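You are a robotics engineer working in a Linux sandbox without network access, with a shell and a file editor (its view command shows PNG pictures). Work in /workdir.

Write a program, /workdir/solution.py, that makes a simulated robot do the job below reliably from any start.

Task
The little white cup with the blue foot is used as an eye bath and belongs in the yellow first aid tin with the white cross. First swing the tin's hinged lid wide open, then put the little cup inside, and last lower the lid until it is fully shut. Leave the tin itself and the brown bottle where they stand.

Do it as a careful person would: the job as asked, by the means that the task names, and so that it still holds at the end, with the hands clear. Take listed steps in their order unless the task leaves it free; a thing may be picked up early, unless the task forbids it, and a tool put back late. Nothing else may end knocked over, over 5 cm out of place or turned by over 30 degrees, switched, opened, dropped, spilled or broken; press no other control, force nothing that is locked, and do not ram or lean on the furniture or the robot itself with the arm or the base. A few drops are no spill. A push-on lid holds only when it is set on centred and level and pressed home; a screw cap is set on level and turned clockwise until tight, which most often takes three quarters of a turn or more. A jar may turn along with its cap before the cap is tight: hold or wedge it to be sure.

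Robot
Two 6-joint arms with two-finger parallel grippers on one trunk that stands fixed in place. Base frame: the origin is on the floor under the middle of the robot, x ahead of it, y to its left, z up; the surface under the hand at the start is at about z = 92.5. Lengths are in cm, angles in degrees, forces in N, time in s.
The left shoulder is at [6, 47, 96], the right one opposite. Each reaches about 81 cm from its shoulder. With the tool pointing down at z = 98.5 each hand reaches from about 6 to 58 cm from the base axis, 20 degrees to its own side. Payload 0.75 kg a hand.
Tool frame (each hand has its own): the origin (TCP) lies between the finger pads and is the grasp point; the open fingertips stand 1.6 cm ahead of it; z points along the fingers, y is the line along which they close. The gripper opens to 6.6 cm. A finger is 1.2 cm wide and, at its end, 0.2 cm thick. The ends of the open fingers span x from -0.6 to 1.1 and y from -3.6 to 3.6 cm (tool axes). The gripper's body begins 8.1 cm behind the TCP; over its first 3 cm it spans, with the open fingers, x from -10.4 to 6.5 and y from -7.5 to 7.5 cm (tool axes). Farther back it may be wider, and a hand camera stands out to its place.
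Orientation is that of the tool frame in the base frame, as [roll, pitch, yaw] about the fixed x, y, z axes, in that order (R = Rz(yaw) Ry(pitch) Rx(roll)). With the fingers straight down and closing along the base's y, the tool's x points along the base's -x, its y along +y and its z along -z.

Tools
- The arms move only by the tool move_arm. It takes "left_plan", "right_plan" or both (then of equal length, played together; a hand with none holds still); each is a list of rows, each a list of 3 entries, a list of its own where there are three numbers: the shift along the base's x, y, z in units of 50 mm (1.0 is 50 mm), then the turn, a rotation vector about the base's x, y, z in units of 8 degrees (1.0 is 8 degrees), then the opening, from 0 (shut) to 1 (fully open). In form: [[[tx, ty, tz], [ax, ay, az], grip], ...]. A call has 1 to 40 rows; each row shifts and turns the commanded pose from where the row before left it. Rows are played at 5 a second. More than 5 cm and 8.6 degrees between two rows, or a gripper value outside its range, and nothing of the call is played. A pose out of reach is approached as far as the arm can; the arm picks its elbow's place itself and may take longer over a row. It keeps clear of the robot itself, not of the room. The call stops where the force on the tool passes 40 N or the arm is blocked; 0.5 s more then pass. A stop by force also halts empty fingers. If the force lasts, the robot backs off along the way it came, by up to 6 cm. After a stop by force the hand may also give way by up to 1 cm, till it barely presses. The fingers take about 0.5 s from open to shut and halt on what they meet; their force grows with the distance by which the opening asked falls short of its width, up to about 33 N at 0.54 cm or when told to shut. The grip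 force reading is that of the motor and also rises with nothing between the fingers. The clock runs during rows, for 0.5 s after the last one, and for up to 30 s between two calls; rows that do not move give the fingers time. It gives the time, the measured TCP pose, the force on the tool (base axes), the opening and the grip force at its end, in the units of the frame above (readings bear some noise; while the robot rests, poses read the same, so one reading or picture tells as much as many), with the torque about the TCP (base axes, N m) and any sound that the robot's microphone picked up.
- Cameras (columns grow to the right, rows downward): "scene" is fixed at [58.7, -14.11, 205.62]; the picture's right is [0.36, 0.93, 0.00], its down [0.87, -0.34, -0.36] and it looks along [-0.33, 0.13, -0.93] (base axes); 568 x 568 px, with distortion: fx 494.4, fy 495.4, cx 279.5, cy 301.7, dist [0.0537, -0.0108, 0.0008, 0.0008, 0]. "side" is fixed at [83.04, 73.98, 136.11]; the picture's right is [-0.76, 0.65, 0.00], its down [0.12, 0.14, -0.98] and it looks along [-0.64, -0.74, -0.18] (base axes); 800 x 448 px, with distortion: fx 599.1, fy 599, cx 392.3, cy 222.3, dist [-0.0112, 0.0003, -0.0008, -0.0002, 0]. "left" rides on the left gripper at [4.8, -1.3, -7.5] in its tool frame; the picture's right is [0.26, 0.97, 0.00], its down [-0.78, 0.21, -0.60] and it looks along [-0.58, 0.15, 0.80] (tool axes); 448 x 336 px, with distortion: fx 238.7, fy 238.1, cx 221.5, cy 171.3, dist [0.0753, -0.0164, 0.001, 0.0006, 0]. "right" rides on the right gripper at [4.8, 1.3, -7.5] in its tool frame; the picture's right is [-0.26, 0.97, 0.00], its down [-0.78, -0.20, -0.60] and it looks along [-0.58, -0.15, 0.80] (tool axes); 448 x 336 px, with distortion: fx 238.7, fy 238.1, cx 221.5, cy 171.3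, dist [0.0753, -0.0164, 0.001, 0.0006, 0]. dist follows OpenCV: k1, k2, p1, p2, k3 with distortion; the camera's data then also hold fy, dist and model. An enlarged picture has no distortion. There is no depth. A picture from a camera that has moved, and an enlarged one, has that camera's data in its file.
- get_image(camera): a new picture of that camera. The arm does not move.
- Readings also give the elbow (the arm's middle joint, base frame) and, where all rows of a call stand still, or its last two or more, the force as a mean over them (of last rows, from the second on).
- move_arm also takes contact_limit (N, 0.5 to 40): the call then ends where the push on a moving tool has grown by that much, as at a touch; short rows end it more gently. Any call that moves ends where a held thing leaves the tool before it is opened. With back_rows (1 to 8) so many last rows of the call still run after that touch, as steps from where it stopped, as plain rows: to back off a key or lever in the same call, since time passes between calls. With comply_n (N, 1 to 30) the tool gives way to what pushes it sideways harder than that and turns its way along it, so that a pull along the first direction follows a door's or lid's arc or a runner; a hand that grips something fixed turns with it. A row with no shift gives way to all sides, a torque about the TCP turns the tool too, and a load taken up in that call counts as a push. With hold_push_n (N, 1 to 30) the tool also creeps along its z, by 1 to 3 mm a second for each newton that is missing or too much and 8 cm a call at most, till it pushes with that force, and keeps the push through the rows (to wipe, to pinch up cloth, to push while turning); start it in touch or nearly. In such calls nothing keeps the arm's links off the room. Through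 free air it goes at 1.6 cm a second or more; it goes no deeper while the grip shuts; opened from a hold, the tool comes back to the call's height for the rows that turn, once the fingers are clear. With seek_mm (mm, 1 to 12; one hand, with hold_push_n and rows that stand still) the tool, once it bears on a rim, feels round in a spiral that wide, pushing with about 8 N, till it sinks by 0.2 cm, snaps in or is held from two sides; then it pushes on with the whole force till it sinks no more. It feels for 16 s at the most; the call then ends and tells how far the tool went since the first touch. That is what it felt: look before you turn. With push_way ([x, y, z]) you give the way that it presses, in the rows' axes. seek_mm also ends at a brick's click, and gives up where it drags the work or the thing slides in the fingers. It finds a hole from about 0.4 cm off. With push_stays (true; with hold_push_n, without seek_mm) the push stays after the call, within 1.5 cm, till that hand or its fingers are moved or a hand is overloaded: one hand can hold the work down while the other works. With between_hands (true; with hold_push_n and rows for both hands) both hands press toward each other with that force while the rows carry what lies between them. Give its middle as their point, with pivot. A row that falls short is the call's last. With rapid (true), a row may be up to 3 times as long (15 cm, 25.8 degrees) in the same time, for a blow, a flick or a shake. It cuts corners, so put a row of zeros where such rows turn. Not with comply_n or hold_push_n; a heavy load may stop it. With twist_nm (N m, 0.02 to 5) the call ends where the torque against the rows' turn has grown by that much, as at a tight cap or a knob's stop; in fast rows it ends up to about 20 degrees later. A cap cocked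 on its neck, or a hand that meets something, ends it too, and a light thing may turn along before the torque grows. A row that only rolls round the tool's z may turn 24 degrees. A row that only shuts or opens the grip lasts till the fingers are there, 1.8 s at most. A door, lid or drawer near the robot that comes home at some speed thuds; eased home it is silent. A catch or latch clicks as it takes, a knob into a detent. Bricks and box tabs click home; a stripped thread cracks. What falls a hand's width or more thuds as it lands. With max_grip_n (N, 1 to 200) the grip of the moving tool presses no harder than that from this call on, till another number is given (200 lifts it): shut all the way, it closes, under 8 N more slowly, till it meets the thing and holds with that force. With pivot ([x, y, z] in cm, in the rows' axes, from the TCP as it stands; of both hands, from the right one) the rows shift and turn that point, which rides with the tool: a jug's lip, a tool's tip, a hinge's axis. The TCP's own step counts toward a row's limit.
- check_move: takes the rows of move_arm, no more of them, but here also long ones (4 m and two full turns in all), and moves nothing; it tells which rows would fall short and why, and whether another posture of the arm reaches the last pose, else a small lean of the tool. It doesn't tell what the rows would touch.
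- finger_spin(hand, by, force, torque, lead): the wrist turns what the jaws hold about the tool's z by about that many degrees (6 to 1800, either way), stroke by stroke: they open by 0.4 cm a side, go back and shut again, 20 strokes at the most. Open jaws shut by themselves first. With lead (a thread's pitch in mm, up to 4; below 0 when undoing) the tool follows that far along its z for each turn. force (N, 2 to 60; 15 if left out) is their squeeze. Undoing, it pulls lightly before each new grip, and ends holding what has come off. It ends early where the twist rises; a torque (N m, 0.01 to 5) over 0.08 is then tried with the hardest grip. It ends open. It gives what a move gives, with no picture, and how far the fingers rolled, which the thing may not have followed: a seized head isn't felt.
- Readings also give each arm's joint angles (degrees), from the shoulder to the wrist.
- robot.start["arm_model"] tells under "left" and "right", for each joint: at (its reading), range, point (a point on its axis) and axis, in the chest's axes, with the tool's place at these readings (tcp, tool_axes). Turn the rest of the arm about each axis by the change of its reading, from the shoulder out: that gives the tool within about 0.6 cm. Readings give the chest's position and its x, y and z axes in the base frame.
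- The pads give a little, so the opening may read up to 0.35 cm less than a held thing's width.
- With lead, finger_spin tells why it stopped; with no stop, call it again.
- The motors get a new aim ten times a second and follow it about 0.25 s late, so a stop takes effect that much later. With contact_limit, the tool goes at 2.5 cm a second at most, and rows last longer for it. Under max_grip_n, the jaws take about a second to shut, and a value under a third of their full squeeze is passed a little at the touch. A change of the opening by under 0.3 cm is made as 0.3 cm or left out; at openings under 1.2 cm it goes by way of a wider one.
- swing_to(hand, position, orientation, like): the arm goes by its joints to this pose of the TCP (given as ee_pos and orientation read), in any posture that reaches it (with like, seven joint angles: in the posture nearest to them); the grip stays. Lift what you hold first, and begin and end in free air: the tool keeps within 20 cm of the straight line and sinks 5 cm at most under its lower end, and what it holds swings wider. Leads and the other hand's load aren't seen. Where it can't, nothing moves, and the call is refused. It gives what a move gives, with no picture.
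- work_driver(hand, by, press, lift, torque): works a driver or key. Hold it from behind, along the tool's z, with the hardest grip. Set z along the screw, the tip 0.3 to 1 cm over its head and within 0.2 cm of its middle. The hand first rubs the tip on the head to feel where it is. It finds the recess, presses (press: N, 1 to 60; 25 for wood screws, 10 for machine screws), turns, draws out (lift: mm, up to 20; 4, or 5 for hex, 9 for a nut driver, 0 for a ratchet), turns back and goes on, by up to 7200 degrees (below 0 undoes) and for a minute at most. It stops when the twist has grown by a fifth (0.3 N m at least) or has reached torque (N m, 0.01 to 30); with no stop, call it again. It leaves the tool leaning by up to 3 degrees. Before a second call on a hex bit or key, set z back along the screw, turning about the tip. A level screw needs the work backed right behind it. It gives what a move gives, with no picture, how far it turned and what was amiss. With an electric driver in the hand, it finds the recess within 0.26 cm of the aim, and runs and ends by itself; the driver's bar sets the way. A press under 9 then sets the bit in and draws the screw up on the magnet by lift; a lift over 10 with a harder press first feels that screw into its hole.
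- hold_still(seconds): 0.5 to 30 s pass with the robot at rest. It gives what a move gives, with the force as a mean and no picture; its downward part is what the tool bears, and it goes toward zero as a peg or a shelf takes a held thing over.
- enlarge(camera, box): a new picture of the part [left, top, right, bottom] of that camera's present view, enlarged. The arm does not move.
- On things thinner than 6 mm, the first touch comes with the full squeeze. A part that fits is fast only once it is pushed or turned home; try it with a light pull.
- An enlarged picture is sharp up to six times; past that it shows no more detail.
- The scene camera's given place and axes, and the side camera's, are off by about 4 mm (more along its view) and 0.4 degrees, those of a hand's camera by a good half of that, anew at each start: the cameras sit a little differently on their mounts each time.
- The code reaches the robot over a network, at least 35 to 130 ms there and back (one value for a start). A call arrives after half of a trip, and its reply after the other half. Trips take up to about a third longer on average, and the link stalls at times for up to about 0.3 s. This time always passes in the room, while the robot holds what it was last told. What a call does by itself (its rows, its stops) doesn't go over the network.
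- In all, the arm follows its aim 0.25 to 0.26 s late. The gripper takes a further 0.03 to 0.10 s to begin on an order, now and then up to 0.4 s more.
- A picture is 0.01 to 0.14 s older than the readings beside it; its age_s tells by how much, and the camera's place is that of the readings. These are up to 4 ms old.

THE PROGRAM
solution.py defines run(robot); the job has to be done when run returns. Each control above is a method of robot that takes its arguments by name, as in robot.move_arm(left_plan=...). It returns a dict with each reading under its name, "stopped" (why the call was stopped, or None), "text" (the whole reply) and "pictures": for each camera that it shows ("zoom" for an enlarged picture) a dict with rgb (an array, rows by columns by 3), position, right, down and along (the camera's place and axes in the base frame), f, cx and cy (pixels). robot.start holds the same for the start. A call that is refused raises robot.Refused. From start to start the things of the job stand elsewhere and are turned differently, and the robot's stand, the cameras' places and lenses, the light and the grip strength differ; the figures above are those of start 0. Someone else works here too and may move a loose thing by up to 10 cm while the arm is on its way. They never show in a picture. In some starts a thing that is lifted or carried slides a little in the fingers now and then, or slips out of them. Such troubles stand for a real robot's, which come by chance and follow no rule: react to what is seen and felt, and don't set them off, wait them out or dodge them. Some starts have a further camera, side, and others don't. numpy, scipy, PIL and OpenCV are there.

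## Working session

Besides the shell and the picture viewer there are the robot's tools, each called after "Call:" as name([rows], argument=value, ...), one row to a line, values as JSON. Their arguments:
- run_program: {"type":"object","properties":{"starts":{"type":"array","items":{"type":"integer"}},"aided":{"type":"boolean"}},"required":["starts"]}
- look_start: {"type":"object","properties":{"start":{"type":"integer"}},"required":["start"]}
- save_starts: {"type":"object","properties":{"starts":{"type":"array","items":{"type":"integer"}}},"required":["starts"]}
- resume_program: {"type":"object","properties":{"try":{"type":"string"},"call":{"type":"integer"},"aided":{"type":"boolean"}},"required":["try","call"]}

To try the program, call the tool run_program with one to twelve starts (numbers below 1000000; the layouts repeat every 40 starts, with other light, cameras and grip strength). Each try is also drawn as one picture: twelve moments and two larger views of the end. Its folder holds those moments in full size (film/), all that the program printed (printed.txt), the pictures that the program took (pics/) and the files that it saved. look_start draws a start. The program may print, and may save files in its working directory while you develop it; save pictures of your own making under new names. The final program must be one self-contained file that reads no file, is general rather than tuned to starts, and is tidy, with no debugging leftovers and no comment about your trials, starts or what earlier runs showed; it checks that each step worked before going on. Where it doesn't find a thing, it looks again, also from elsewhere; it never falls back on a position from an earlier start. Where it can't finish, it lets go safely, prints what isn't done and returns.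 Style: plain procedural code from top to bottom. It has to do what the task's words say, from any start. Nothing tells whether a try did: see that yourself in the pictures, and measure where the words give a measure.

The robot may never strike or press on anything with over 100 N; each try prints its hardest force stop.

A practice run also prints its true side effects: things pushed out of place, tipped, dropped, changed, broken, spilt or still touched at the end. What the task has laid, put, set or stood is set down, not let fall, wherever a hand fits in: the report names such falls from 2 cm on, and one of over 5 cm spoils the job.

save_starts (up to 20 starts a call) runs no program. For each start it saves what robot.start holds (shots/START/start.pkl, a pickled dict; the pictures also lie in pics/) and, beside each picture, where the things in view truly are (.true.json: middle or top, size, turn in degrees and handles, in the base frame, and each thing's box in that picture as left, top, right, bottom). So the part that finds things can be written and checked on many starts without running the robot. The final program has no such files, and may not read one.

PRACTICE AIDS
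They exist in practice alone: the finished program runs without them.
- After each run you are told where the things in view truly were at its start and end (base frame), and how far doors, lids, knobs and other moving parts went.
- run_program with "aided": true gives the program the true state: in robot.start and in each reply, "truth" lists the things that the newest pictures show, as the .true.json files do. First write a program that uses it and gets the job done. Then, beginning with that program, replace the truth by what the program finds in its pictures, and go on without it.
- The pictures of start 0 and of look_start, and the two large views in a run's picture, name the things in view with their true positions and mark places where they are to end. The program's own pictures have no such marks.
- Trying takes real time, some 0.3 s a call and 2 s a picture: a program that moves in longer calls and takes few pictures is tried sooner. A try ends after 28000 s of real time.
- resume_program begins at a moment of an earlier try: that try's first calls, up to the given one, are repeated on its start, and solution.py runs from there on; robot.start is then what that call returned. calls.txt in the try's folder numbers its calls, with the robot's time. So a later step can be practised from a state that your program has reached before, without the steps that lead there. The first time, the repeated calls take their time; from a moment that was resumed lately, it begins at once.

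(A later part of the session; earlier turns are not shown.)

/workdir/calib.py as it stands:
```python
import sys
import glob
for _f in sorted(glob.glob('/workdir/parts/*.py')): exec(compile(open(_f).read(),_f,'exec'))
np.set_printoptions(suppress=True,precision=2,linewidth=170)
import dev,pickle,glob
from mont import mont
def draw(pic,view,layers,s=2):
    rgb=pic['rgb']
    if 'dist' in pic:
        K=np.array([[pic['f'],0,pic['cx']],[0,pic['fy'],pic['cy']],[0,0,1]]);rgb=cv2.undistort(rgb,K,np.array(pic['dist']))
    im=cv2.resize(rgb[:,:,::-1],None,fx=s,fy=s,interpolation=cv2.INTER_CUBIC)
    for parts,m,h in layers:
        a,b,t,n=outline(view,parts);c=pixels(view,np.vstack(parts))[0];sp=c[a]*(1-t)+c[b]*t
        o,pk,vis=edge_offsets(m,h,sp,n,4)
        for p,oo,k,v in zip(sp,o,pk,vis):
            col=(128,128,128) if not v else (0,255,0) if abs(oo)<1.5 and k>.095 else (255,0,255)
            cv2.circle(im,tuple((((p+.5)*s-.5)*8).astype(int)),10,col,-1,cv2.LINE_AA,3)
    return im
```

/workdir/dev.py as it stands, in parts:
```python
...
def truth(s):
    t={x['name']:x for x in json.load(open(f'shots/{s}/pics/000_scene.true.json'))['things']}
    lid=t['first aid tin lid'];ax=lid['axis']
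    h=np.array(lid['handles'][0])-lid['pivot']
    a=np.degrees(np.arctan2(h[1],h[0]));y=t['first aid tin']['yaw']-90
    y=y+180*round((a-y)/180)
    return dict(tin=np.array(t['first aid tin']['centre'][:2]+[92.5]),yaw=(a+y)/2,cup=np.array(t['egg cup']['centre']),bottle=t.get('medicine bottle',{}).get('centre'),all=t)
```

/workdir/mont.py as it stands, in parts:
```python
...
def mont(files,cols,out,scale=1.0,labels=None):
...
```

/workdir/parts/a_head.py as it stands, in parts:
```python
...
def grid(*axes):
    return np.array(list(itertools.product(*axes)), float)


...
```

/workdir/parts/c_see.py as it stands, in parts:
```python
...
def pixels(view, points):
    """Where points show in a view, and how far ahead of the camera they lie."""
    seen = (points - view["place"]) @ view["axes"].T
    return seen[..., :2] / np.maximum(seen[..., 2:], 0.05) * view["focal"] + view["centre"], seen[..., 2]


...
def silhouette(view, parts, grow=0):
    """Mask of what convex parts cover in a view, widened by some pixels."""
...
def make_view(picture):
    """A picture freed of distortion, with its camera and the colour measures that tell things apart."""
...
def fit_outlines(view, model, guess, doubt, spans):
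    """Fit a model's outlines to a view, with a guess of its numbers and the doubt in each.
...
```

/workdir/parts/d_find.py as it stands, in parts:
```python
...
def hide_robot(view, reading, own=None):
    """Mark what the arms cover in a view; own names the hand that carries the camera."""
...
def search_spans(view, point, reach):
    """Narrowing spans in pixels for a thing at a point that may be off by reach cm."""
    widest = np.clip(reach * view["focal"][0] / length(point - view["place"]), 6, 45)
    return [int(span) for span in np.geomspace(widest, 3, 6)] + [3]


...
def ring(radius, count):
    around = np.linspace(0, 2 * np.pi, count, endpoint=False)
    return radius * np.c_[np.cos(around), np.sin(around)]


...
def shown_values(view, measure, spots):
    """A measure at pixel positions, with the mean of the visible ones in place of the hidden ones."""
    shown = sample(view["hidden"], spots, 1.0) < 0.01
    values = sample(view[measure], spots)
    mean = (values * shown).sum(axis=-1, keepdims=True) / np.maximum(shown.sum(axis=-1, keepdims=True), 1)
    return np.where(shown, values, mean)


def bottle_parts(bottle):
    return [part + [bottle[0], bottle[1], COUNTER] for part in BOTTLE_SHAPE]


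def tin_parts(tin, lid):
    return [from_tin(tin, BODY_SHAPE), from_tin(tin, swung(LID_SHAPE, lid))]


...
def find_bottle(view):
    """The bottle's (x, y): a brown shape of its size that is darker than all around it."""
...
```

View /workdir/v/a.png

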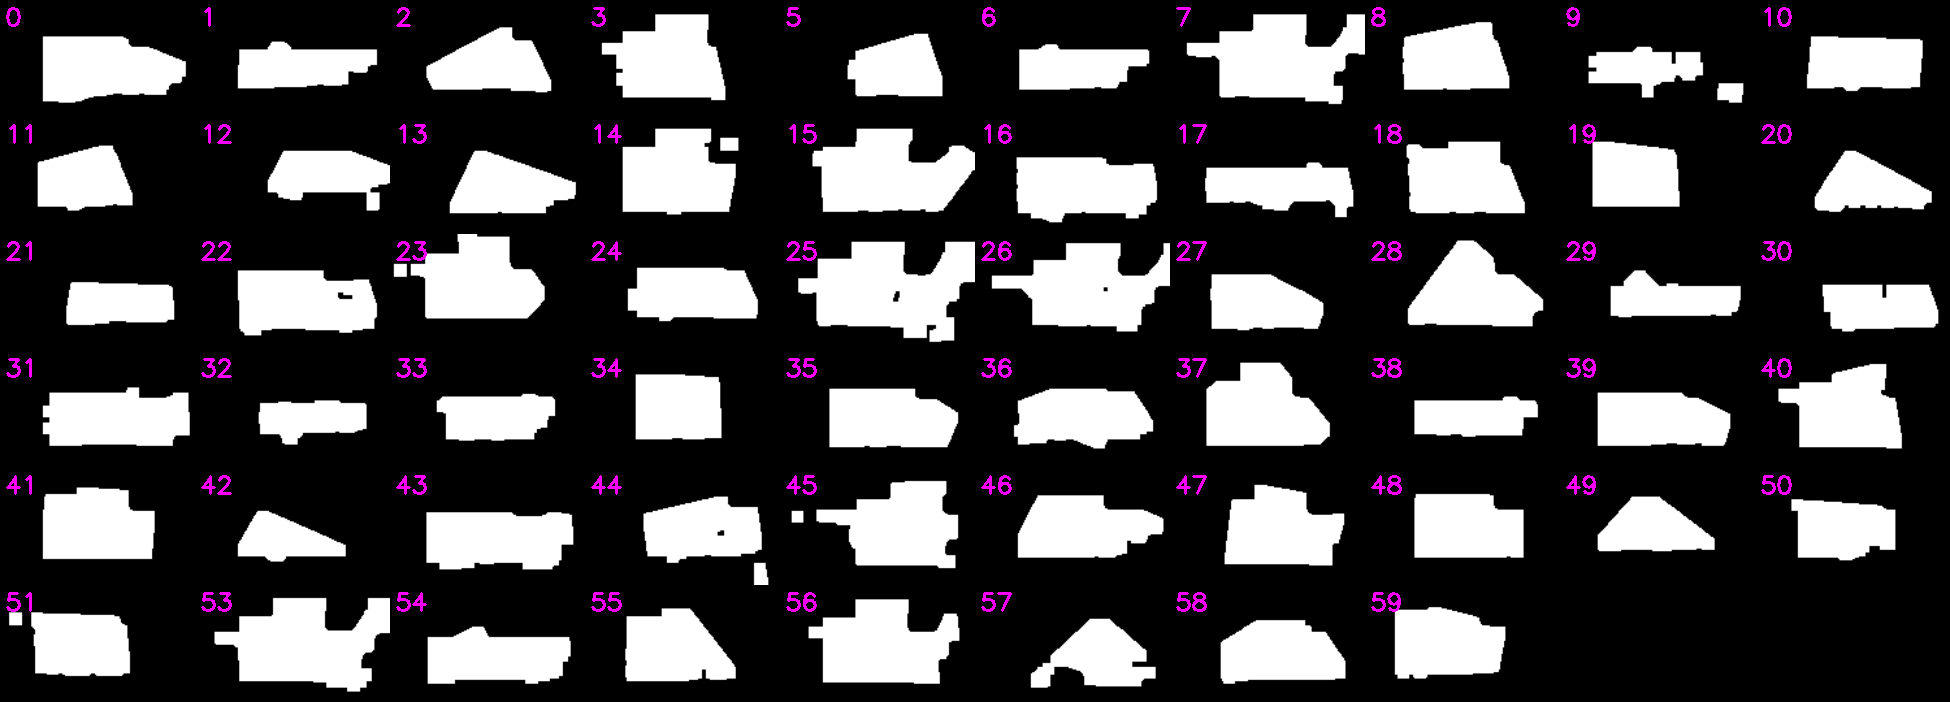

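```bash
cd /workdir; python3 mont.py v/b.png 4 0.8 $(for s in 4 52 9 7 14 15 18 22 25 26 30 32; do echo shots/$s/pics/000_scene.png; done); cat mont.py; cat lib0.py; cat solution.py
```

```text
import sys,cv2,numpy as np
def mont(files,cols,out,scale=1.0,labels=None):
    ims=[cv2.imread(f) if isinstance(f,str) else f for f in files]
    h=max(i.shape[0] for i in ims);w=max(i.shape[1] for i in ims)
    rows=(len(ims)+cols-1)//cols
    M=np.zeros((rows*h,cols*w,3),np.uint8)
    for k,i in enumerate(ims):
        i=i.copy()
        if labels: cv2.putText(i,str(labels[k]),(5,25),0,0.8,(255,0,255),2)
        M[k//cols*h:k//cols*h+i.shape[0],k%cols*w:k%cols*w+i.shape[1]]=i
    if scale!=1: M=cv2.resize(M,None,fx=scale,fy=scale,interpolation=cv2.INTER_AREA)
    cv2.imwrite(out,M)
if __name__=='__main__':
    mont(sys.argv[4:],int(sys.argv[2]),sys.argv[1],float(sys.argv[3]),[f.split('/')[-1][:-4] for f in sys.argv[4:]])
import numpy as np, pickle
from scipy.spatial.transform import Rotation as Rot
SH={'left':np.array([6.,47,96]),'right':np.array([6.,-47,96])}
T0=np.array([[0,0,1],[0,1,0],[-1,0,0.]])
def rot(ax,a): return Rot.from_euler(ax,a,degrees=True).as_matrix()
def fk(h,q):
    A=rot('z',q[0]);e=SH[h]+A@rot('y',q[1])@[5.955,0,30]
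    F=A@rot('y',q[1]+q[2]-90);w=e+30*F[:,0]
    R=F@rot('x',q[3])@rot('y',q[4])@rot('x',q[5])@T0
    return w+19.97*R[:,2],R
def joints(r,h):
    q=np.array(r[h+'_joint angles'])[[0,1,3,4,5,6]]
    return q*[-1,1,1,-1,1,-1] if h=='left' else q
def ik(h,p,R,flip=1):
    w=p-19.97*R[:,2]-SH[h];L1=np.hypot(5.955,30);L2=30;d=np.linalg.norm(w)
    if d>L1+L2: return None
    q1=np.degrees(np.arctan2(w[1],w[0]));el=np.degrees(np.arcsin(w[2]/d))
    a=np.degrees(np.arccos((L1*L1+d*d-L2*L2)/(2*L1*d)));b=np.degrees(np.arccos((L2*L2+d*d-L1*L1)/(2*L2*d)))
    q2=90-el-a-np.degrees(np.arctan2(5.955,30));q3=b-el-q2+90
    M=(rot('z',q1)@rot('y',q2+q3-90)).T@R@T0.T
    q5=flip*np.degrees(np.arccos(np.clip(M[0,0],-1,1)))
    q4=np.degrees(np.arctan2(flip*M[1,0],-flip*M[2,0]));q6=np.degrees(np.arctan2(flip*M[0,1],flip*M[0,2]))
    return np.array([q1,q2,q3,q4,q5,q6])
def pose(r,h): return np.array(r[h+'_ee_pos']),rot('xyz',r[h+'_orientation'])
def aim(az,pitch,roll): return rot('z',az)@rot('y',pitch)@rot('x',roll)@T0
class Arm:
    def __init__(s,robot,h):
        s.robot=robot;s.h=h;s.p,s.R=pose(robot.start,h);s.g=1;s.r=robot.start
    def go(s,way,step=3.,turn=7.,g=None,hold=0,**kw):
        rows=[]
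        if g is not None:s.g=g
        for p,R in way:
            p=np.array(p,float);d=p-s.p;rv=Rot.from_matrix(R@s.R.T).as_rotvec(degrees=True)
            n=int(max(1,np.ceil(np.linalg.norm(d)/step),np.ceil(np.linalg.norm(rv)/turn)))
            rows+=[[(d/n/5).tolist(),(rv/n/8).tolist(),s.g]]*n;s.p,s.R=p,R
        rows+=[[[0,0,0],[0,0,0],s.g]]*hold
        for i in range(0,len(rows),40):
            s.r=s.robot.move_arm(**{s.h+'_plan':rows[i:i+40]},**kw)
            if s.r['stopped']: print('STOP',s.r['stopped'])
        p,R=pose(s.r,s.h)
        print('t',s.r['time'],'cmd',s.p.round(2),'err',(p-s.p).round(2),Rot.from_matrix(R@s.R.T).as_rotvec(degrees=True).round(1),'q',joints(s.r,s.h),'F',s.r[s.h+'_force'],'w',s.r[s.h+'_gripper_width'],list(s.r.get('pictures',{})), [l for l in s.r['text'].split('\n') if 'sound' in l or 'heard' in l])
        return s.r
def project(p,X):
    d=np.asarray(X,float)-p['position']; z=d@p['along']
    return np.array([p['cx']+p['f']*(d@p['right'])/z,p['cy']+p['f']*(d@p['down'])/z]),z
def zoom(robot,cam,X,rad):
    p=robot.start['pictures'][cam];(u,v),z=project(p,X);r=rad*p['f']/z;h,w=p['rgb'].shape[:2]
    return robot.enlarge(camera=cam,box=[int(max(0,u-r)),int(max(0,v-r)),int(min(w,u+r)),int(min(h,v+r))])
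import numpy as np, pickle
from scipy.spatial.transform import Rotation as Rot
SH={'left':np.array([6.,47,96]),'right':np.array([6.,-47,96])}
T0=np.array([[0,0,1],[0,1,0],[-1,0,0.]])
def rot(ax,a): return Rot.from_euler(ax,a,degrees=True).as_matrix()
def fk(h,q):
    A=rot('z',q[0]);e=SH[h]+A@rot('y',q[1])@[5.955,0,30]
    F=A@rot('y',q[1]+q[2]-90);w=e+30*F[:,0]
    R=F@rot('x',q[3])@rot('y',q[4])@rot('x',q[5])@T0
    return w+19.97*R[:,2],R
def joints(r,h):
    q=np.array(r[h+'_joint angles'])[[0,1,3,4,5,6]]
    return q*[-1,1,1,-1,1,-1] if h=='left' else q
def ik(h,p,R,flip=1):
    w=p-19.97*R[:,2]-SH[h];L1=np.hypot(5.955,30);L2=30;d=np.linalg.norm(w)
    if d>L1+L2: return None
    q1=np.degrees(np.arctan2(w[1],w[0]));el=np.degrees(np.arcsin(w[2]/d))
    a=np.degrees(np.arccos((L1*L1+d*d-L2*L2)/(2*L1*d)));b=np.degrees(np.arccos((L2*L2+d*d-L1*L1)/(2*L2*d)))
    q2=90-el-a-np.degrees(np.arctan2(5.955,30));q3=b-el-q2+90
    M=(rot('z',q1)@rot('y',q2+q3-90)).T@R@T0.T
    q5=flip*np.degrees(np.arccos(np.clip(M[0,0],-1,1)))
    q4=np.degrees(np.arctan2(flip*M[1,0],-flip*M[2,0]));q6=np.degrees(np.arctan2(flip*M[0,1],flip*M[0,2]))
    return np.array([q1,q2,q3,q4,q5,q6])
def pose(r,h): return np.array(r[h+'_ee_pos']),rot('xyz',r[h+'_orientation'])
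def aim(az,pitch,roll): return rot('z',az)@rot('y',pitch)@rot('x',roll)@T0
class Arm:
    def __init__(s,robot,h):
        s.robot=robot;s.h=h;s.p,s.R=pose(robot.start,h);s.g=1;s.r=robot.start
    def go(s,way,step=3.,turn=7.,g=None,hold=0,**kw):
        rows=[]
        if g is not None:s.g=g
        for p,R in way:
            p=np.array(p,float);d=p-s.p;rv=Rot.from_matrix(R@s.R.T).as_rotvec(degrees=True)
            n=int(max(1,np.ceil(np.linalg.norm(d)/step),np.ceil(np.linalg.norm(rv)/turn)))
            rows+=[[(d/n/5).tolist(),(rv/n/8).tolist(),s.g]]*n;s.p,s.R=p,R
        rows+=[[[0,0,0],[0,0,0],s.g]]*hold
        for i in range(0,len(rows),40):
            s.r=s.robot.move_arm(**{s.h+'_plan':rows[i:i+40]},**kw)
            if s.r['stopped']: print('STOP',s.r['stopped'])
        p,R=pose(s.r,s.h)
        print('t',s.r['time'],'cmd',s.p.round(2),'err',(p-s.p).round(2),Rot.from_matrix(R@s.R.T).as_rotvec(degrees=True).round(1),'q',joints(s.r,s.h),'F',s.r[s.h+'_force'],'w',s.r[s.h+'_gripper_width'],list(s.r.get('pictures',{})), [l for l in s.r['text'].split('\n') if 'sound' in l or 'heard' in l])
        return s.r
def project(p,X):
    d=np.asarray(X,float)-p['position']; z=d@p['along']
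    return np.array([p['cx']+p['f']*(d@p['right'])/z,p['cy']+p['f']*(d@p['down'])/z]),z
def zoom(robot,cam,X,rad):
    p=robot.start['pictures'][cam];(u,v),z=project(p,X);r=rad*p['f']/z;h,w=p['rgb'].shape[:2]
    return robot.enlarge(camera=cam,box=[int(max(0,u-r)),int(max(0,v-r)),int(min(w,u+r)),int(min(h,v+r))])
def run(robot):
    A=Arm(robot,'left')
    A.go([(A.p+[2.5,0,0],A.R)],step=.7,hold=2)
    A.go([(A.p+[-8,3,5],A.R),(np.array([43,16,122.]),aim(0,90,0))],hold=2)
    r=robot.get_image(camera='left')
    A.go([(np.array([46,13,114.]),aim(0,80,0))],hold=2)
    r=robot.get_image(camera='left')
    A.go([(np.array([40,30,125.]),aim(0,80,0))],hold=2)
    s=robot.get_image(camera='scene')
    p=s['pictures']['scene'];(u,v),z=project(p,[48,12.7,106]);r=17*p['f']/z
    z=robot.enlarge(camera='scene',box=[int(u-r),int(v-r),int(u+r),int(v+r)])
    for t in z['truth']:print(t)
```

View /workdir/v/b.png

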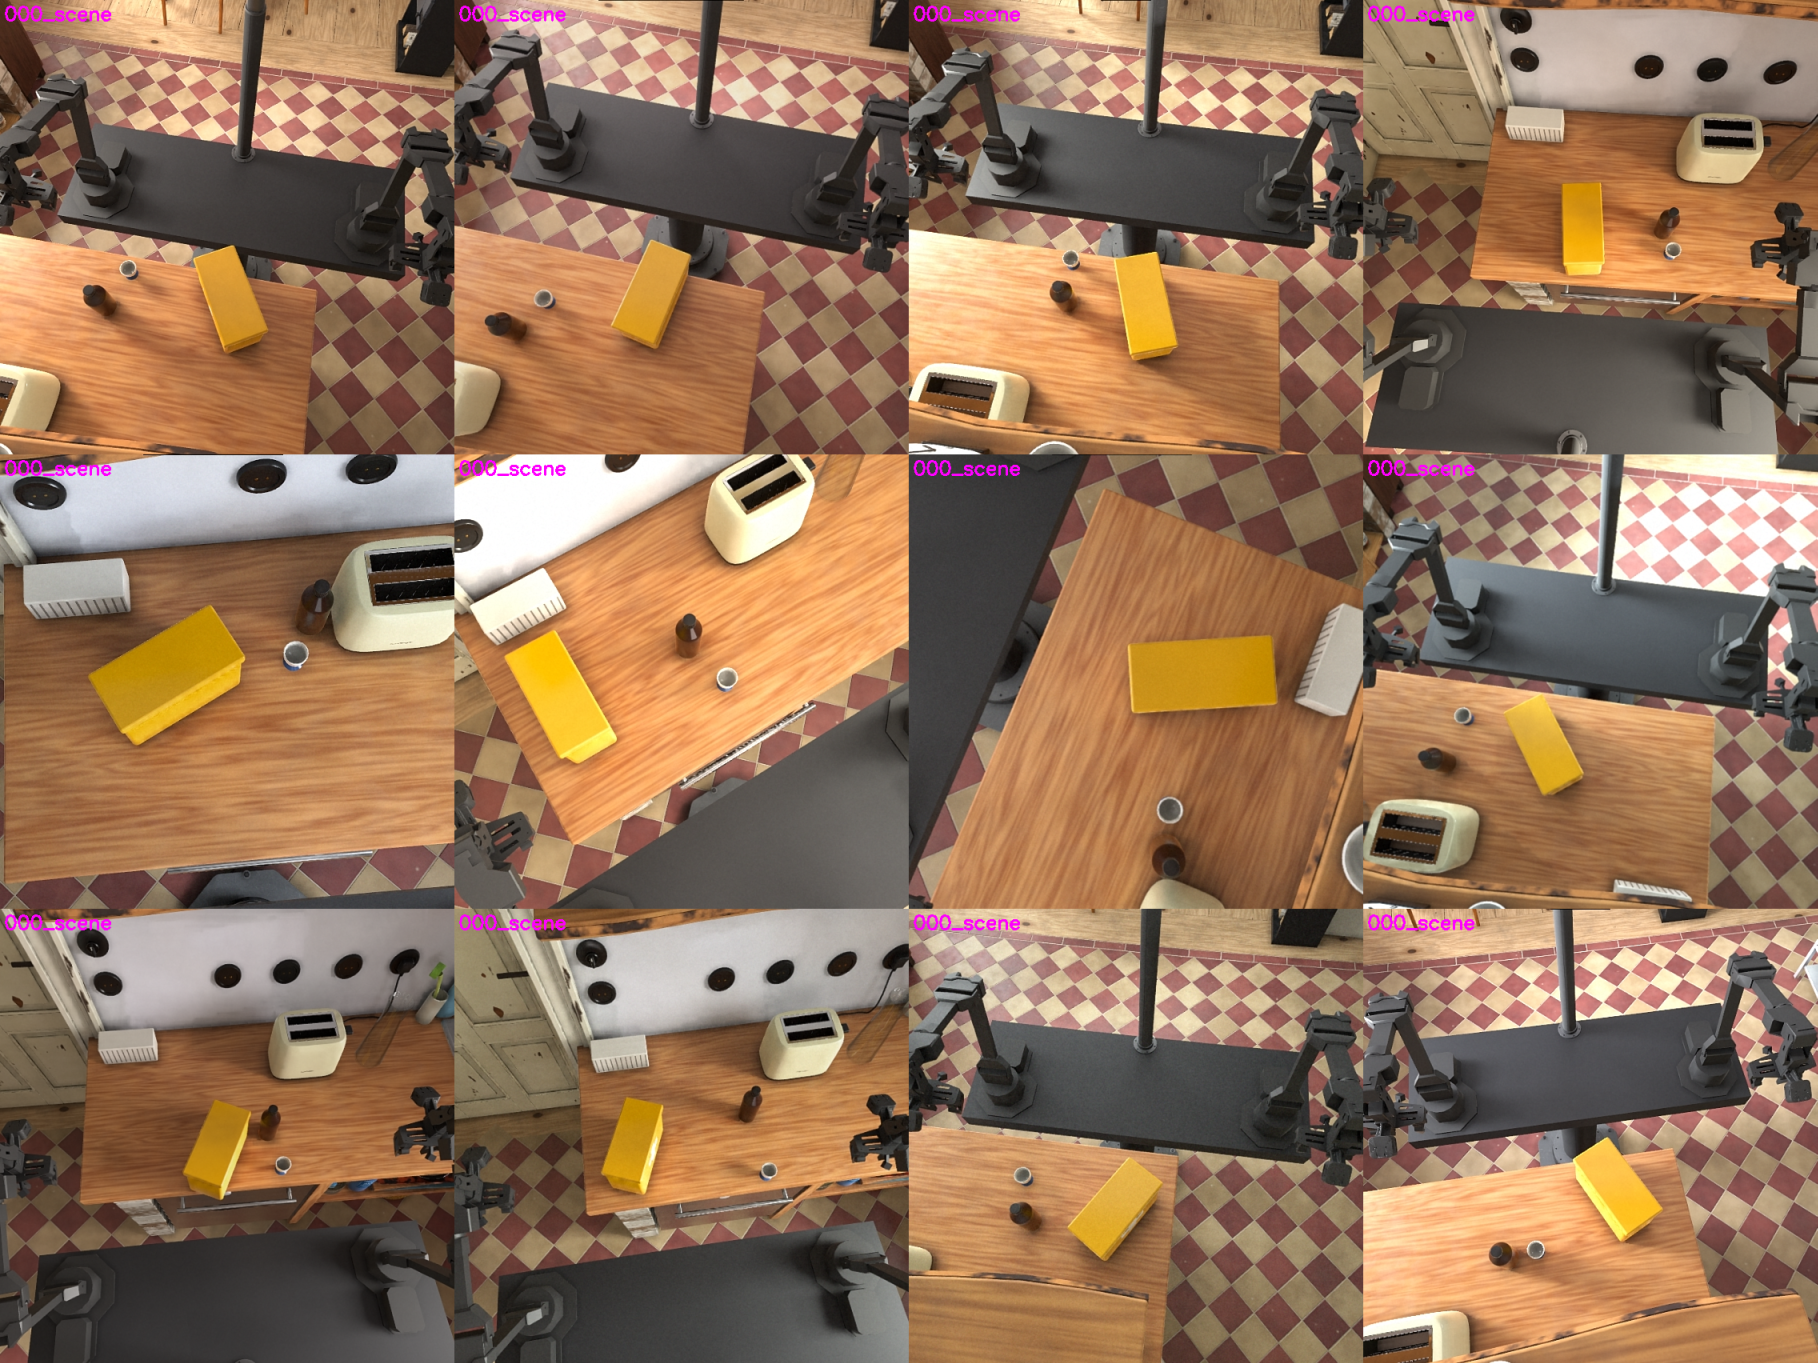

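```bash
cd /workdir; cat > g.py <<'EOF'
from calib import *
L=[]
for s in (4,52,9,7,14,15,25,32):
    d=pickle.load(open(f'shots/{s}/start.pkl','rb'));t=dev.truth(s)
    v=make_view(d['pictures']['scene']);hide_robot(v,d)
    y=v['yellow'];print(s,np.percentile(y[silhouette(v,tin_parts(np.r_[t['tin'][:2],t['yaw']],0))>0],[5,25,50,75]), 'rgb tin', np.median(d['pictures']['scene']['rgb'][silhouette(v,tin_parts(np.r_[t['tin'][:2],t['yaw']],0))>0],axis=0))
    b=t['bottle']
    m=silhouette(v,bottle_parts(b))>0
    print('  bottle',b,np.percentile(v['light'][m],[10,50,90]),np.percentile(v['warm'][m],[10,50,90]),'around',np.percentile(v['light'][(silhouette(v,bottle_parts(b),8)>0)&~m],[10,35,50,90]))
    r=fit_outlines(v, lambda xy: [(bottle_parts(xy), -0.4 * v["light"], v["hidden"])],b[:2],[2,2],search_spans(v,np.array(b),2))
    print('  fit',r[:3])
    im=draw(d['pictures']['scene'],v,[(bottle_parts(r[0]), -0.4 * v["light"], v["hidden"])],4)
    c=(pixels(v,np.array(b))[0]*4).astype(int)
    L.append(im[max(c[1]-200,0):c[1]+200,max(c[0]-200,0):c[0]+200])
mont(L,4,'v/a.png')
EOF
python3 g.py
```

```text
4 [0.37 0.46 0.48 0.5 ] rgb tin [210. 149.  50.]
  bottle [47.7, -30.0, 101.0] [4.19 4.46 5.11] [0.32 0.56 0.67] around [4.87 5.25 5.35 5.54]
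  fit (array([ 46.97, -30.34]), np.float64(0.7058823529411765), np.int64(24))
52 [0.32 0.44 0.46 0.54] rgb tin [219. 157.  56.]
  bottle [67.0, -36.1, 101.0] [4.14 4.38 4.89] [0.31 0.54 0.68] around [4.93 5.21 5.28 5.37]
  fit (array([ 66.88, -36.19]), np.float64(0.7567567567567568), np.int64(28))
9 [0.36 0.63 0.66 0.75] rgb tin [246. 184.  52.]
  bottle [51.9, -15.0, 101.0] [4.35 4.61 5.41] [0.31 0.52 0.67] around [4.95 5.43 5.5  5.59]
  fit (array([ 51.76, -14.39]), np.float64(0.6470588235294118), np.int64(22))
7 [0.35 0.71 0.75 0.75] rgb tin [231. 161.  16.]
  bottle [45.2, -25.0, 101.0] [4.21 4.6  5.26] [0.33 0.59 0.68] around [4.9  5.26 5.29 5.38]
  fit (array([ 44.85, -24.15]), np.float64(0.8064516129032258), np.int64(25))
14 [0.56 0.75 0.75 0.75] rgb tin [191. 142.  14.]Traceback (most recent call last):
  File "/workdir/g.py", line 8, in <module>
    m=silhouette(v,bottle_parts(b))>0
                   ~~~~~~~~~~~~^^^
  File "/workdir/parts/d_find.py", line 57, in bottle_parts
    return [part + [bottle[0], bottle[1], COUNTER] for part in BOTTLE_SHAPE]
                    ~~~~~~^^^
TypeError: 'NoneType' object is not subscriptable
```

View /workdir/v/a.png

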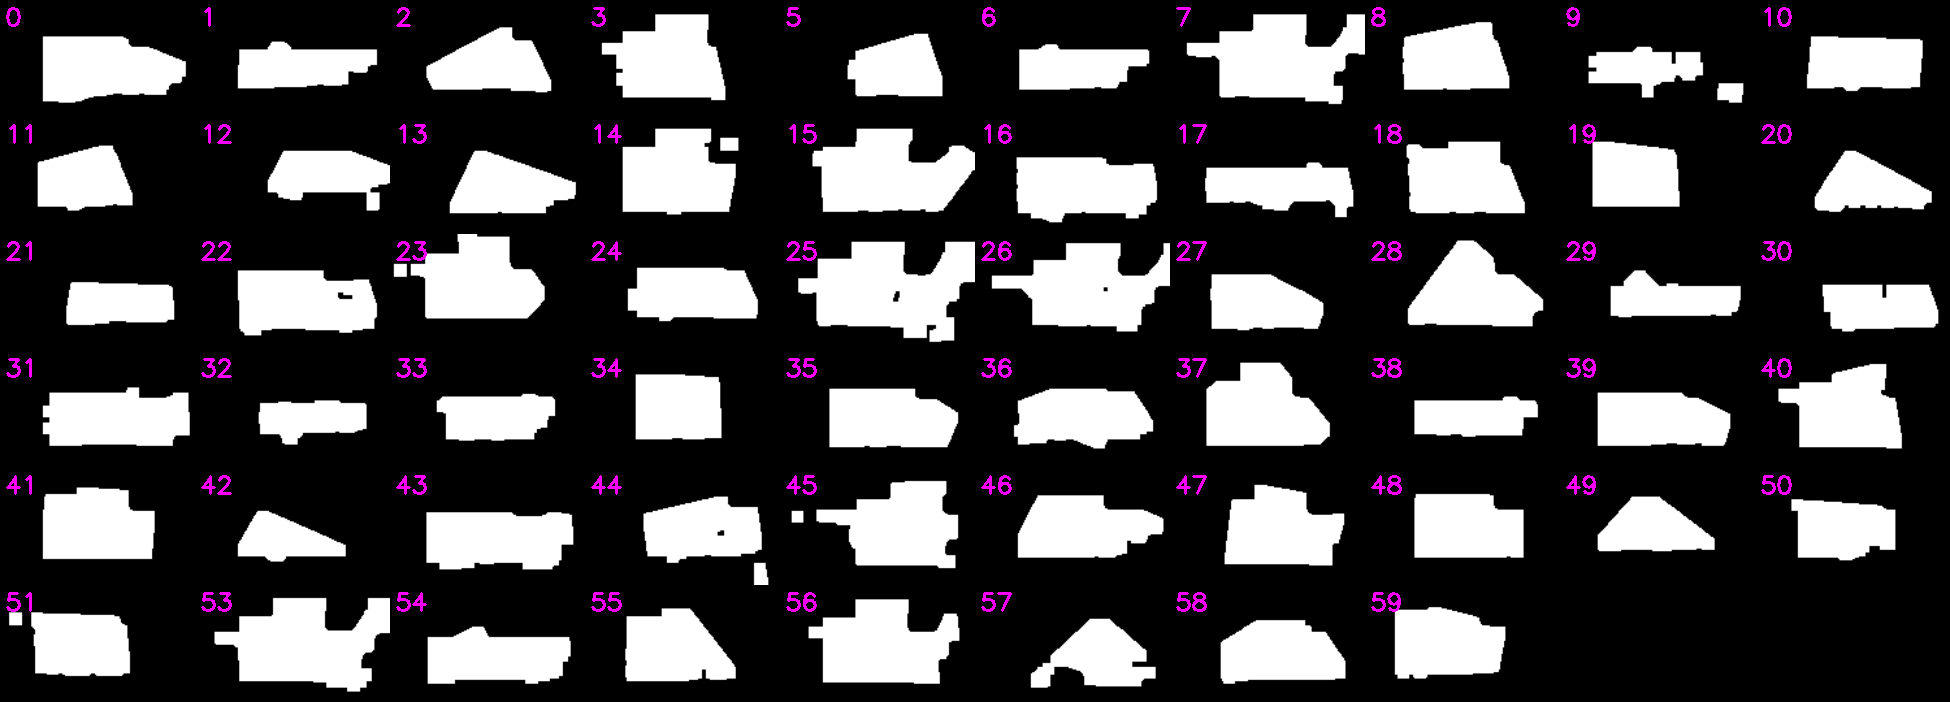

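```bash
cd /workdir; cat > g.py <<'EOF'
from calib import *
L=[];rows=[]
for s in range(60):
    d=pickle.load(open(f'shots/{s}/start.pkl','rb'));t=dev.truth(s)
    v=make_view(d['pictures']['scene']);hide_robot(v,d)
    P=tin_parts(np.r_[t['tin'][:2],t['yaw']],0)
    m=silhouette(v,P)>0;ar=(silhouette(v,P,16)>0)&~(silhouette(v,P,6)>0)
    m=cv2.erode(m.astype(np.uint8),np.ones((11,11)))>0
    y=v['yellow']
    o=f"{s} tin {np.percentile(y[m],[5,50])} around {np.percentile(y[ar],[50,95])} pale {np.percentile(v['pale'][ar],[30,50])}"
    b=t['bottle']
    if b is not None:
        view=v;spots=np.array([[b[0],b[1],COUNTER]])+grid([-1,0,1],[-1,0,1],[0])
        inner, outer = [], []
        for height in (2.0, 6.5, 11.0):
            centre, depth = pixels(view, spots + height * UP)
            scale = (view["focal"][0] / np.maximum(depth, 5.0))[:, None, None]
            inner.append(centre[:, None] + scale * ring(1.8, 6))
            outer.append(centre[:, None] + scale * ring(4.3, 12))
        inner, outer = np.concatenate(inner, axis=1), np.concatenate(outer, axis=1)
        scores = np.percentile(shown_values(view, "light", outer), 35, axis=1) - shown_values(view, "light", inner).mean(axis=1)
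        k=scores.argmax()
        o+=f" | score {scores[k]:.2f} warm {np.median(shown_values(view, 'warm', inner), axis=1)[k]:.2f} wood {np.percentile(shown_values(view, 'pale', outer), 30, axis=1)[k]:.2f}"
        r=fit_outlines(v, lambda xy: [(bottle_parts(xy), -0.4 * v["light"], v["hidden"])],b[:2],[2,2],search_spans(v,np.array(b),2))
        o+=f" fit {r[0]-b[:2]} {r[1]:.2f} {r[2]} found {find_bottle(v)}"
    print(o)
EOF
python3 g.py
```

```text
0 tin [0.6  0.66] around [0.21 0.26] pale [0.38 0.41] | score 0.91 warm 0.43 wood 0.39 fit [0.3  0.53] 0.78 21 found [ 60.12 -19.45]
1 tin [0.64 0.75] around [0.23 0.26] pale [0.36 0.38]
2 tin [0.65 0.68] around [0.25 0.27] pale [0.29 0.31] | score 0.68 warm 0.57 wood 0.27 fit [-0.35  0.5 ] 0.55 28 found [ 53.65 -14.51]
3 tin [0.65 0.75] around [0.23 0.27] pale [0.37 0.39]
4 tin [0.44 0.48] around [0.21 0.24] pale [0.35 0.37] | score 0.61 warm 0.50 wood 0.37 fit [-0.73 -0.34] 0.71 24 found None
5 tin [0.73 0.75] around [0.24 0.27] pale [0.35 0.37] | score 0.71 warm 0.47 wood 0.35 fit [-0.62  0.49] 0.51 24 found [ 51.37 -29.12]
6 tin [0.75 0.75] around [0.24 0.27] pale [0.31 0.32]
7 tin [0.68 0.75] around [0.26 0.29] pale [0.3  0.32] | score 0.52 warm 0.56 wood 0.29 fit [-0.35  0.85] 0.81 25 found None
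8 tin [0.75 0.75] around [0.23 0.26] pale [0.36 0.37] | score 0.77 warm 0.44 wood 0.36 fit [-0.25  0.61] 0.53 21 found [ 58.07 -22.11]
9 tin [0.61 0.67] around [0.23 0.27] pale [0.36 0.38] | score 0.80 warm 0.44 wood 0.37 fit [-0.14  0.61] 0.65 22 found None
10 tin [0.58 0.75] around [0.24 0.27] pale [0.34 0.36] | score 0.56 warm 0.54 wood 0.33 fit [ 0.52 -0.04] 0.52 27 found [ 57.54 -15.29]
11 tin [0.46 0.75] around [0.25 0.31] pale [0.3  0.32]
12 tin [0.53 0.68] around [0.23 0.26] pale [0.38 0.4 ] | score 0.72 warm 0.46 wood 0.37 fit [0.13 0.68] 0.55 29 found [ 67.21 -35.44]
13 tin [0.72 0.75] around [0.21 0.25] pale [0.37 0.39] | score 0.73 warm 0.46 wood 0.39 fit [-0.33 -0.2 ] 0.49 24 found [ 43.97 -20.21]
14 tin [0.75 0.75] around [0.23 0.27] pale [0.36 0.38]
15 tin [0.75 0.75] around [0.26 0.28] pale [0.33 0.34]
16 tin [0.36 0.75] around [0.2  0.24] pale [0.46 0.48] | score 1.06 warm 0.30 wood 0.47 fit [-0.38 -0.03] 0.52 16 found [ 48.49 -20.07]
17 tin [0.33 0.53] around [0.22 0.25] pale [0.35 0.38] | score 0.67 warm 0.46 wood 0.33 fit [-0.49  0.46] 0.70 26 found [ 61.49 -34.56]
18 tin [0.71 0.75] around [0.23 0.25] pale [0.35 0.37] | score 0.58 warm 0.50 wood 0.35 fit [-0.04  0.12] 0.21 9 found None
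19 tin [0.75 0.75] around [0.25 0.27] pale [0.31 0.33] | score 5.13 warm 0.00 wood 0.33 fit [0. 0.] 0.00 0 found None
20 tin [0.75 0.75] around [0.23 0.25] pale [0.4  0.42] | score 0.57 warm 0.41 wood 0.35 fit [-0.3   0.43] 0.49 25 found [ 56.71 -17.26]
21 tin [0.53 0.58] around [0.2  0.26] pale [0.39 0.41] | score 0.87 warm 0.51 wood 0.39 fit [ 0.63 -0.71] 0.49 20 found [ 47.63 -25.72]
22 tin [0.62 0.74] around [0.22 0.23] pale [0.42 0.45] | score 0.49 warm 0.50 wood 0.41 fit [0.2  0.34] 0.79 27 found None
23 tin [0.75 0.75] around [0.27 0.35] pale [0.3  0.32]
24 tin [0.75 0.75] around [0.23 0.26] pale [0.36 0.39]
25 tin [0.64 0.72] around [0.23 0.29] pale [0.32 0.34] | score 0.47 warm 0.62 wood 0.29 fit [-0.72 -0.16] 0.75 24 found None
26 tin [0.75 0.75] around [0.26 0.29] pale [0.33 0.34] | score 0.54 warm 0.49 wood 0.34 fit [-1.25 -0.52] 0.82 27 found None
27 tin [0.56 0.6 ] around [0.21 0.25] pale [0.42 0.46] | score 0.82 warm 0.52 wood 0.44 fit [0.78 0.43] 0.58 18 found [ 52.78 -27.87]
28 tin [0.74 0.75] around [0.24 0.27] pale [0.35 0.37]
29 tin [0.57 0.74] around [0.25 0.27] pale [0.35 0.38]
30 tin [0.54 0.63] around [0.22 0.24] pale [0.41 0.43] | score 0.73 warm 0.41 wood 0.42 fit [ 0.6  -0.23] 0.56 20 found None
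31 tin [0.58 0.7 ] around [0.23 0.25] pale [0.34 0.36]
32 tin [0.56 0.71] around [0.21 0.25] pale [0.41 0.44] | score 0.86 warm 0.38 wood 0.39 fit [-0.16 -0.24] 0.59 19 found [ 60.35 -30.65]
33 tin [0.75 0.75] around [0.23 0.25] pale [0.4  0.42] | score 0.59 warm 0.35 wood 0.43 fit [-0.36  0.56] 0.79 31 found [ 62.63 -29.39]
34 tin [0.59 0.75] around [0.26 0.31] pale [0.33 0.34]
35 tin [0.7  0.75] around [0.24 0.27] pale [0.35 0.36] | score 0.96 warm 0.56 wood 0.35 fit [-0.21  0.39] 0.63 17 found [ 51.78 -13.39]
36 tin [0.61 0.69] around [0.22 0.25] pale [0.42 0.45] | score 0.62 warm 0.60 wood 0.40 fit [0.45 0.23] 0.54 20 found [ 57.47 -35.76]
37 tin [0.75 0.75] around [0.25 0.29] pale [0.38 0.4 ]
38 tin [0.75 0.75] around [0.25 0.28] pale [0.35 0.37] | score 0.94 warm 0.51 wood 0.38 fit [-1.05  0.34] 0.80 28 found [ 60.93 -35.3 ]
39 tin [0.55 0.65] around [0.21 0.26] pale [0.4  0.43] | score 0.64 warm 0.37 wood 0.39 fit [0.66 0.  ] 0.56 23 found [ 51.66 -36.82]
40 tin [0.75 0.75] around [0.24 0.29] pale [0.34 0.36] | score 0.35 warm 0.58 wood 0.37 fit [-0.22 -0.12] 0.54 29 found None
41 tin [0.71 0.75] around [0.25 0.37] pale [0.3  0.31]
42 tin [0.75 0.75] around [0.23 0.27] pale [0.37 0.39] | score 5.13 warm 0.00 wood 0.39 fit [ 0.02 -0.04] 0.00 0 found None
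43 tin [0.57 0.64] around [0.23 0.26] pale [0.33 0.35]
44 tin [0.66 0.72] around [0.22 0.24] pale [0.39 0.42] | score 0.63 warm 0.55 wood 0.41 fit [ 0.41 -0.01] 0.60 30 found None
45 tin [0.73 0.75] around [0.25 0.28] pale [0.37 0.39] | score 0.53 warm 0.48 wood 0.33 fit [-0.36 -0.28] 0.94 31 found [ 51.67 -29.88]
46 tin [0.75 0.75] around [0.26 0.28] pale [0.33 0.34]
47 tin [0.72 0.75] around [0.25 0.31] pale [0.33 0.35] | score 0.44 warm 0.43 wood 0.32 fit [-0.22 -0.89] 0.54 27 found None
48 tin [0.75 0.75] around [0.25 0.29] pale [0.42 0.44] | score 0.82 warm 0.46 wood 0.43 fit [-0.87  0.16] 0.47 21 found [ 56.13 -23.15]
49 tin [0.59 0.75] around [0.23 0.25] pale [0.36 0.38] | score 0.88 warm 0.54 wood 0.39 fit [-0.21 -0.26] 0.81 29 found [ 51.71 -15.26]
50 tin [0.66 0.75] around [0.25 0.5 ] pale [0.38 0.39] | score 0.58 warm 0.49 wood 0.37 fit [-1.06  0.78] 0.52 26 found [ 55.94 -14.48]
51 tin [0.63 0.71] around [0.24 0.28] pale [0.33 0.35]
52 tin [0.43 0.47] around [0.2  0.24] pale [0.38 0.41] | score 0.69 warm 0.41 wood 0.36 fit [-0.12 -0.09] 0.76 28 found [ 66.87 -36.14]
53 tin [0.75 0.75] around [0.25 0.31] pale [0.34 0.37] | score 0.53 warm 0.57 wood 0.36 fit [ 0.07 -0.02] 0.74 23 found [ 44.38 -19.94]
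54 tin [0.73 0.75] around [0.24 0.26] pale [0.36 0.38]
55 tin [0.75 0.75] around [0.24 0.28] pale [0.34 0.36]
56 tin [0.75 0.75] around [0.22 0.27] pale [0.41 0.43] | score 0.59 warm 0.49 wood 0.41 fit [-0.75  0.57] 0.63 24 found [ 48.15 -19.41]
57 tin [0.75 0.75] around [0.23 0.27] pale [0.38 0.43] | score 0.69 warm 0.58 wood 0.39 fit [0.6  0.38] 0.39 13 found [ 62.96 -37.38]
58 tin [0.68 0.74] around [0.24 0.25] pale [0.36 0.37] | score 0.46 warm 0.35 wood 0.33 fit [0.14 0.03] 0.36 17 found [ 64.23 -27.69]
59 tin [0.75 0.75] around [0.24 0.26] pale [0.36 0.38] | score 0.68 warm 0.54 wood 0.39 fit [-0.5   0.46] 0.52 26 found [ 56.5  -22.24]
```

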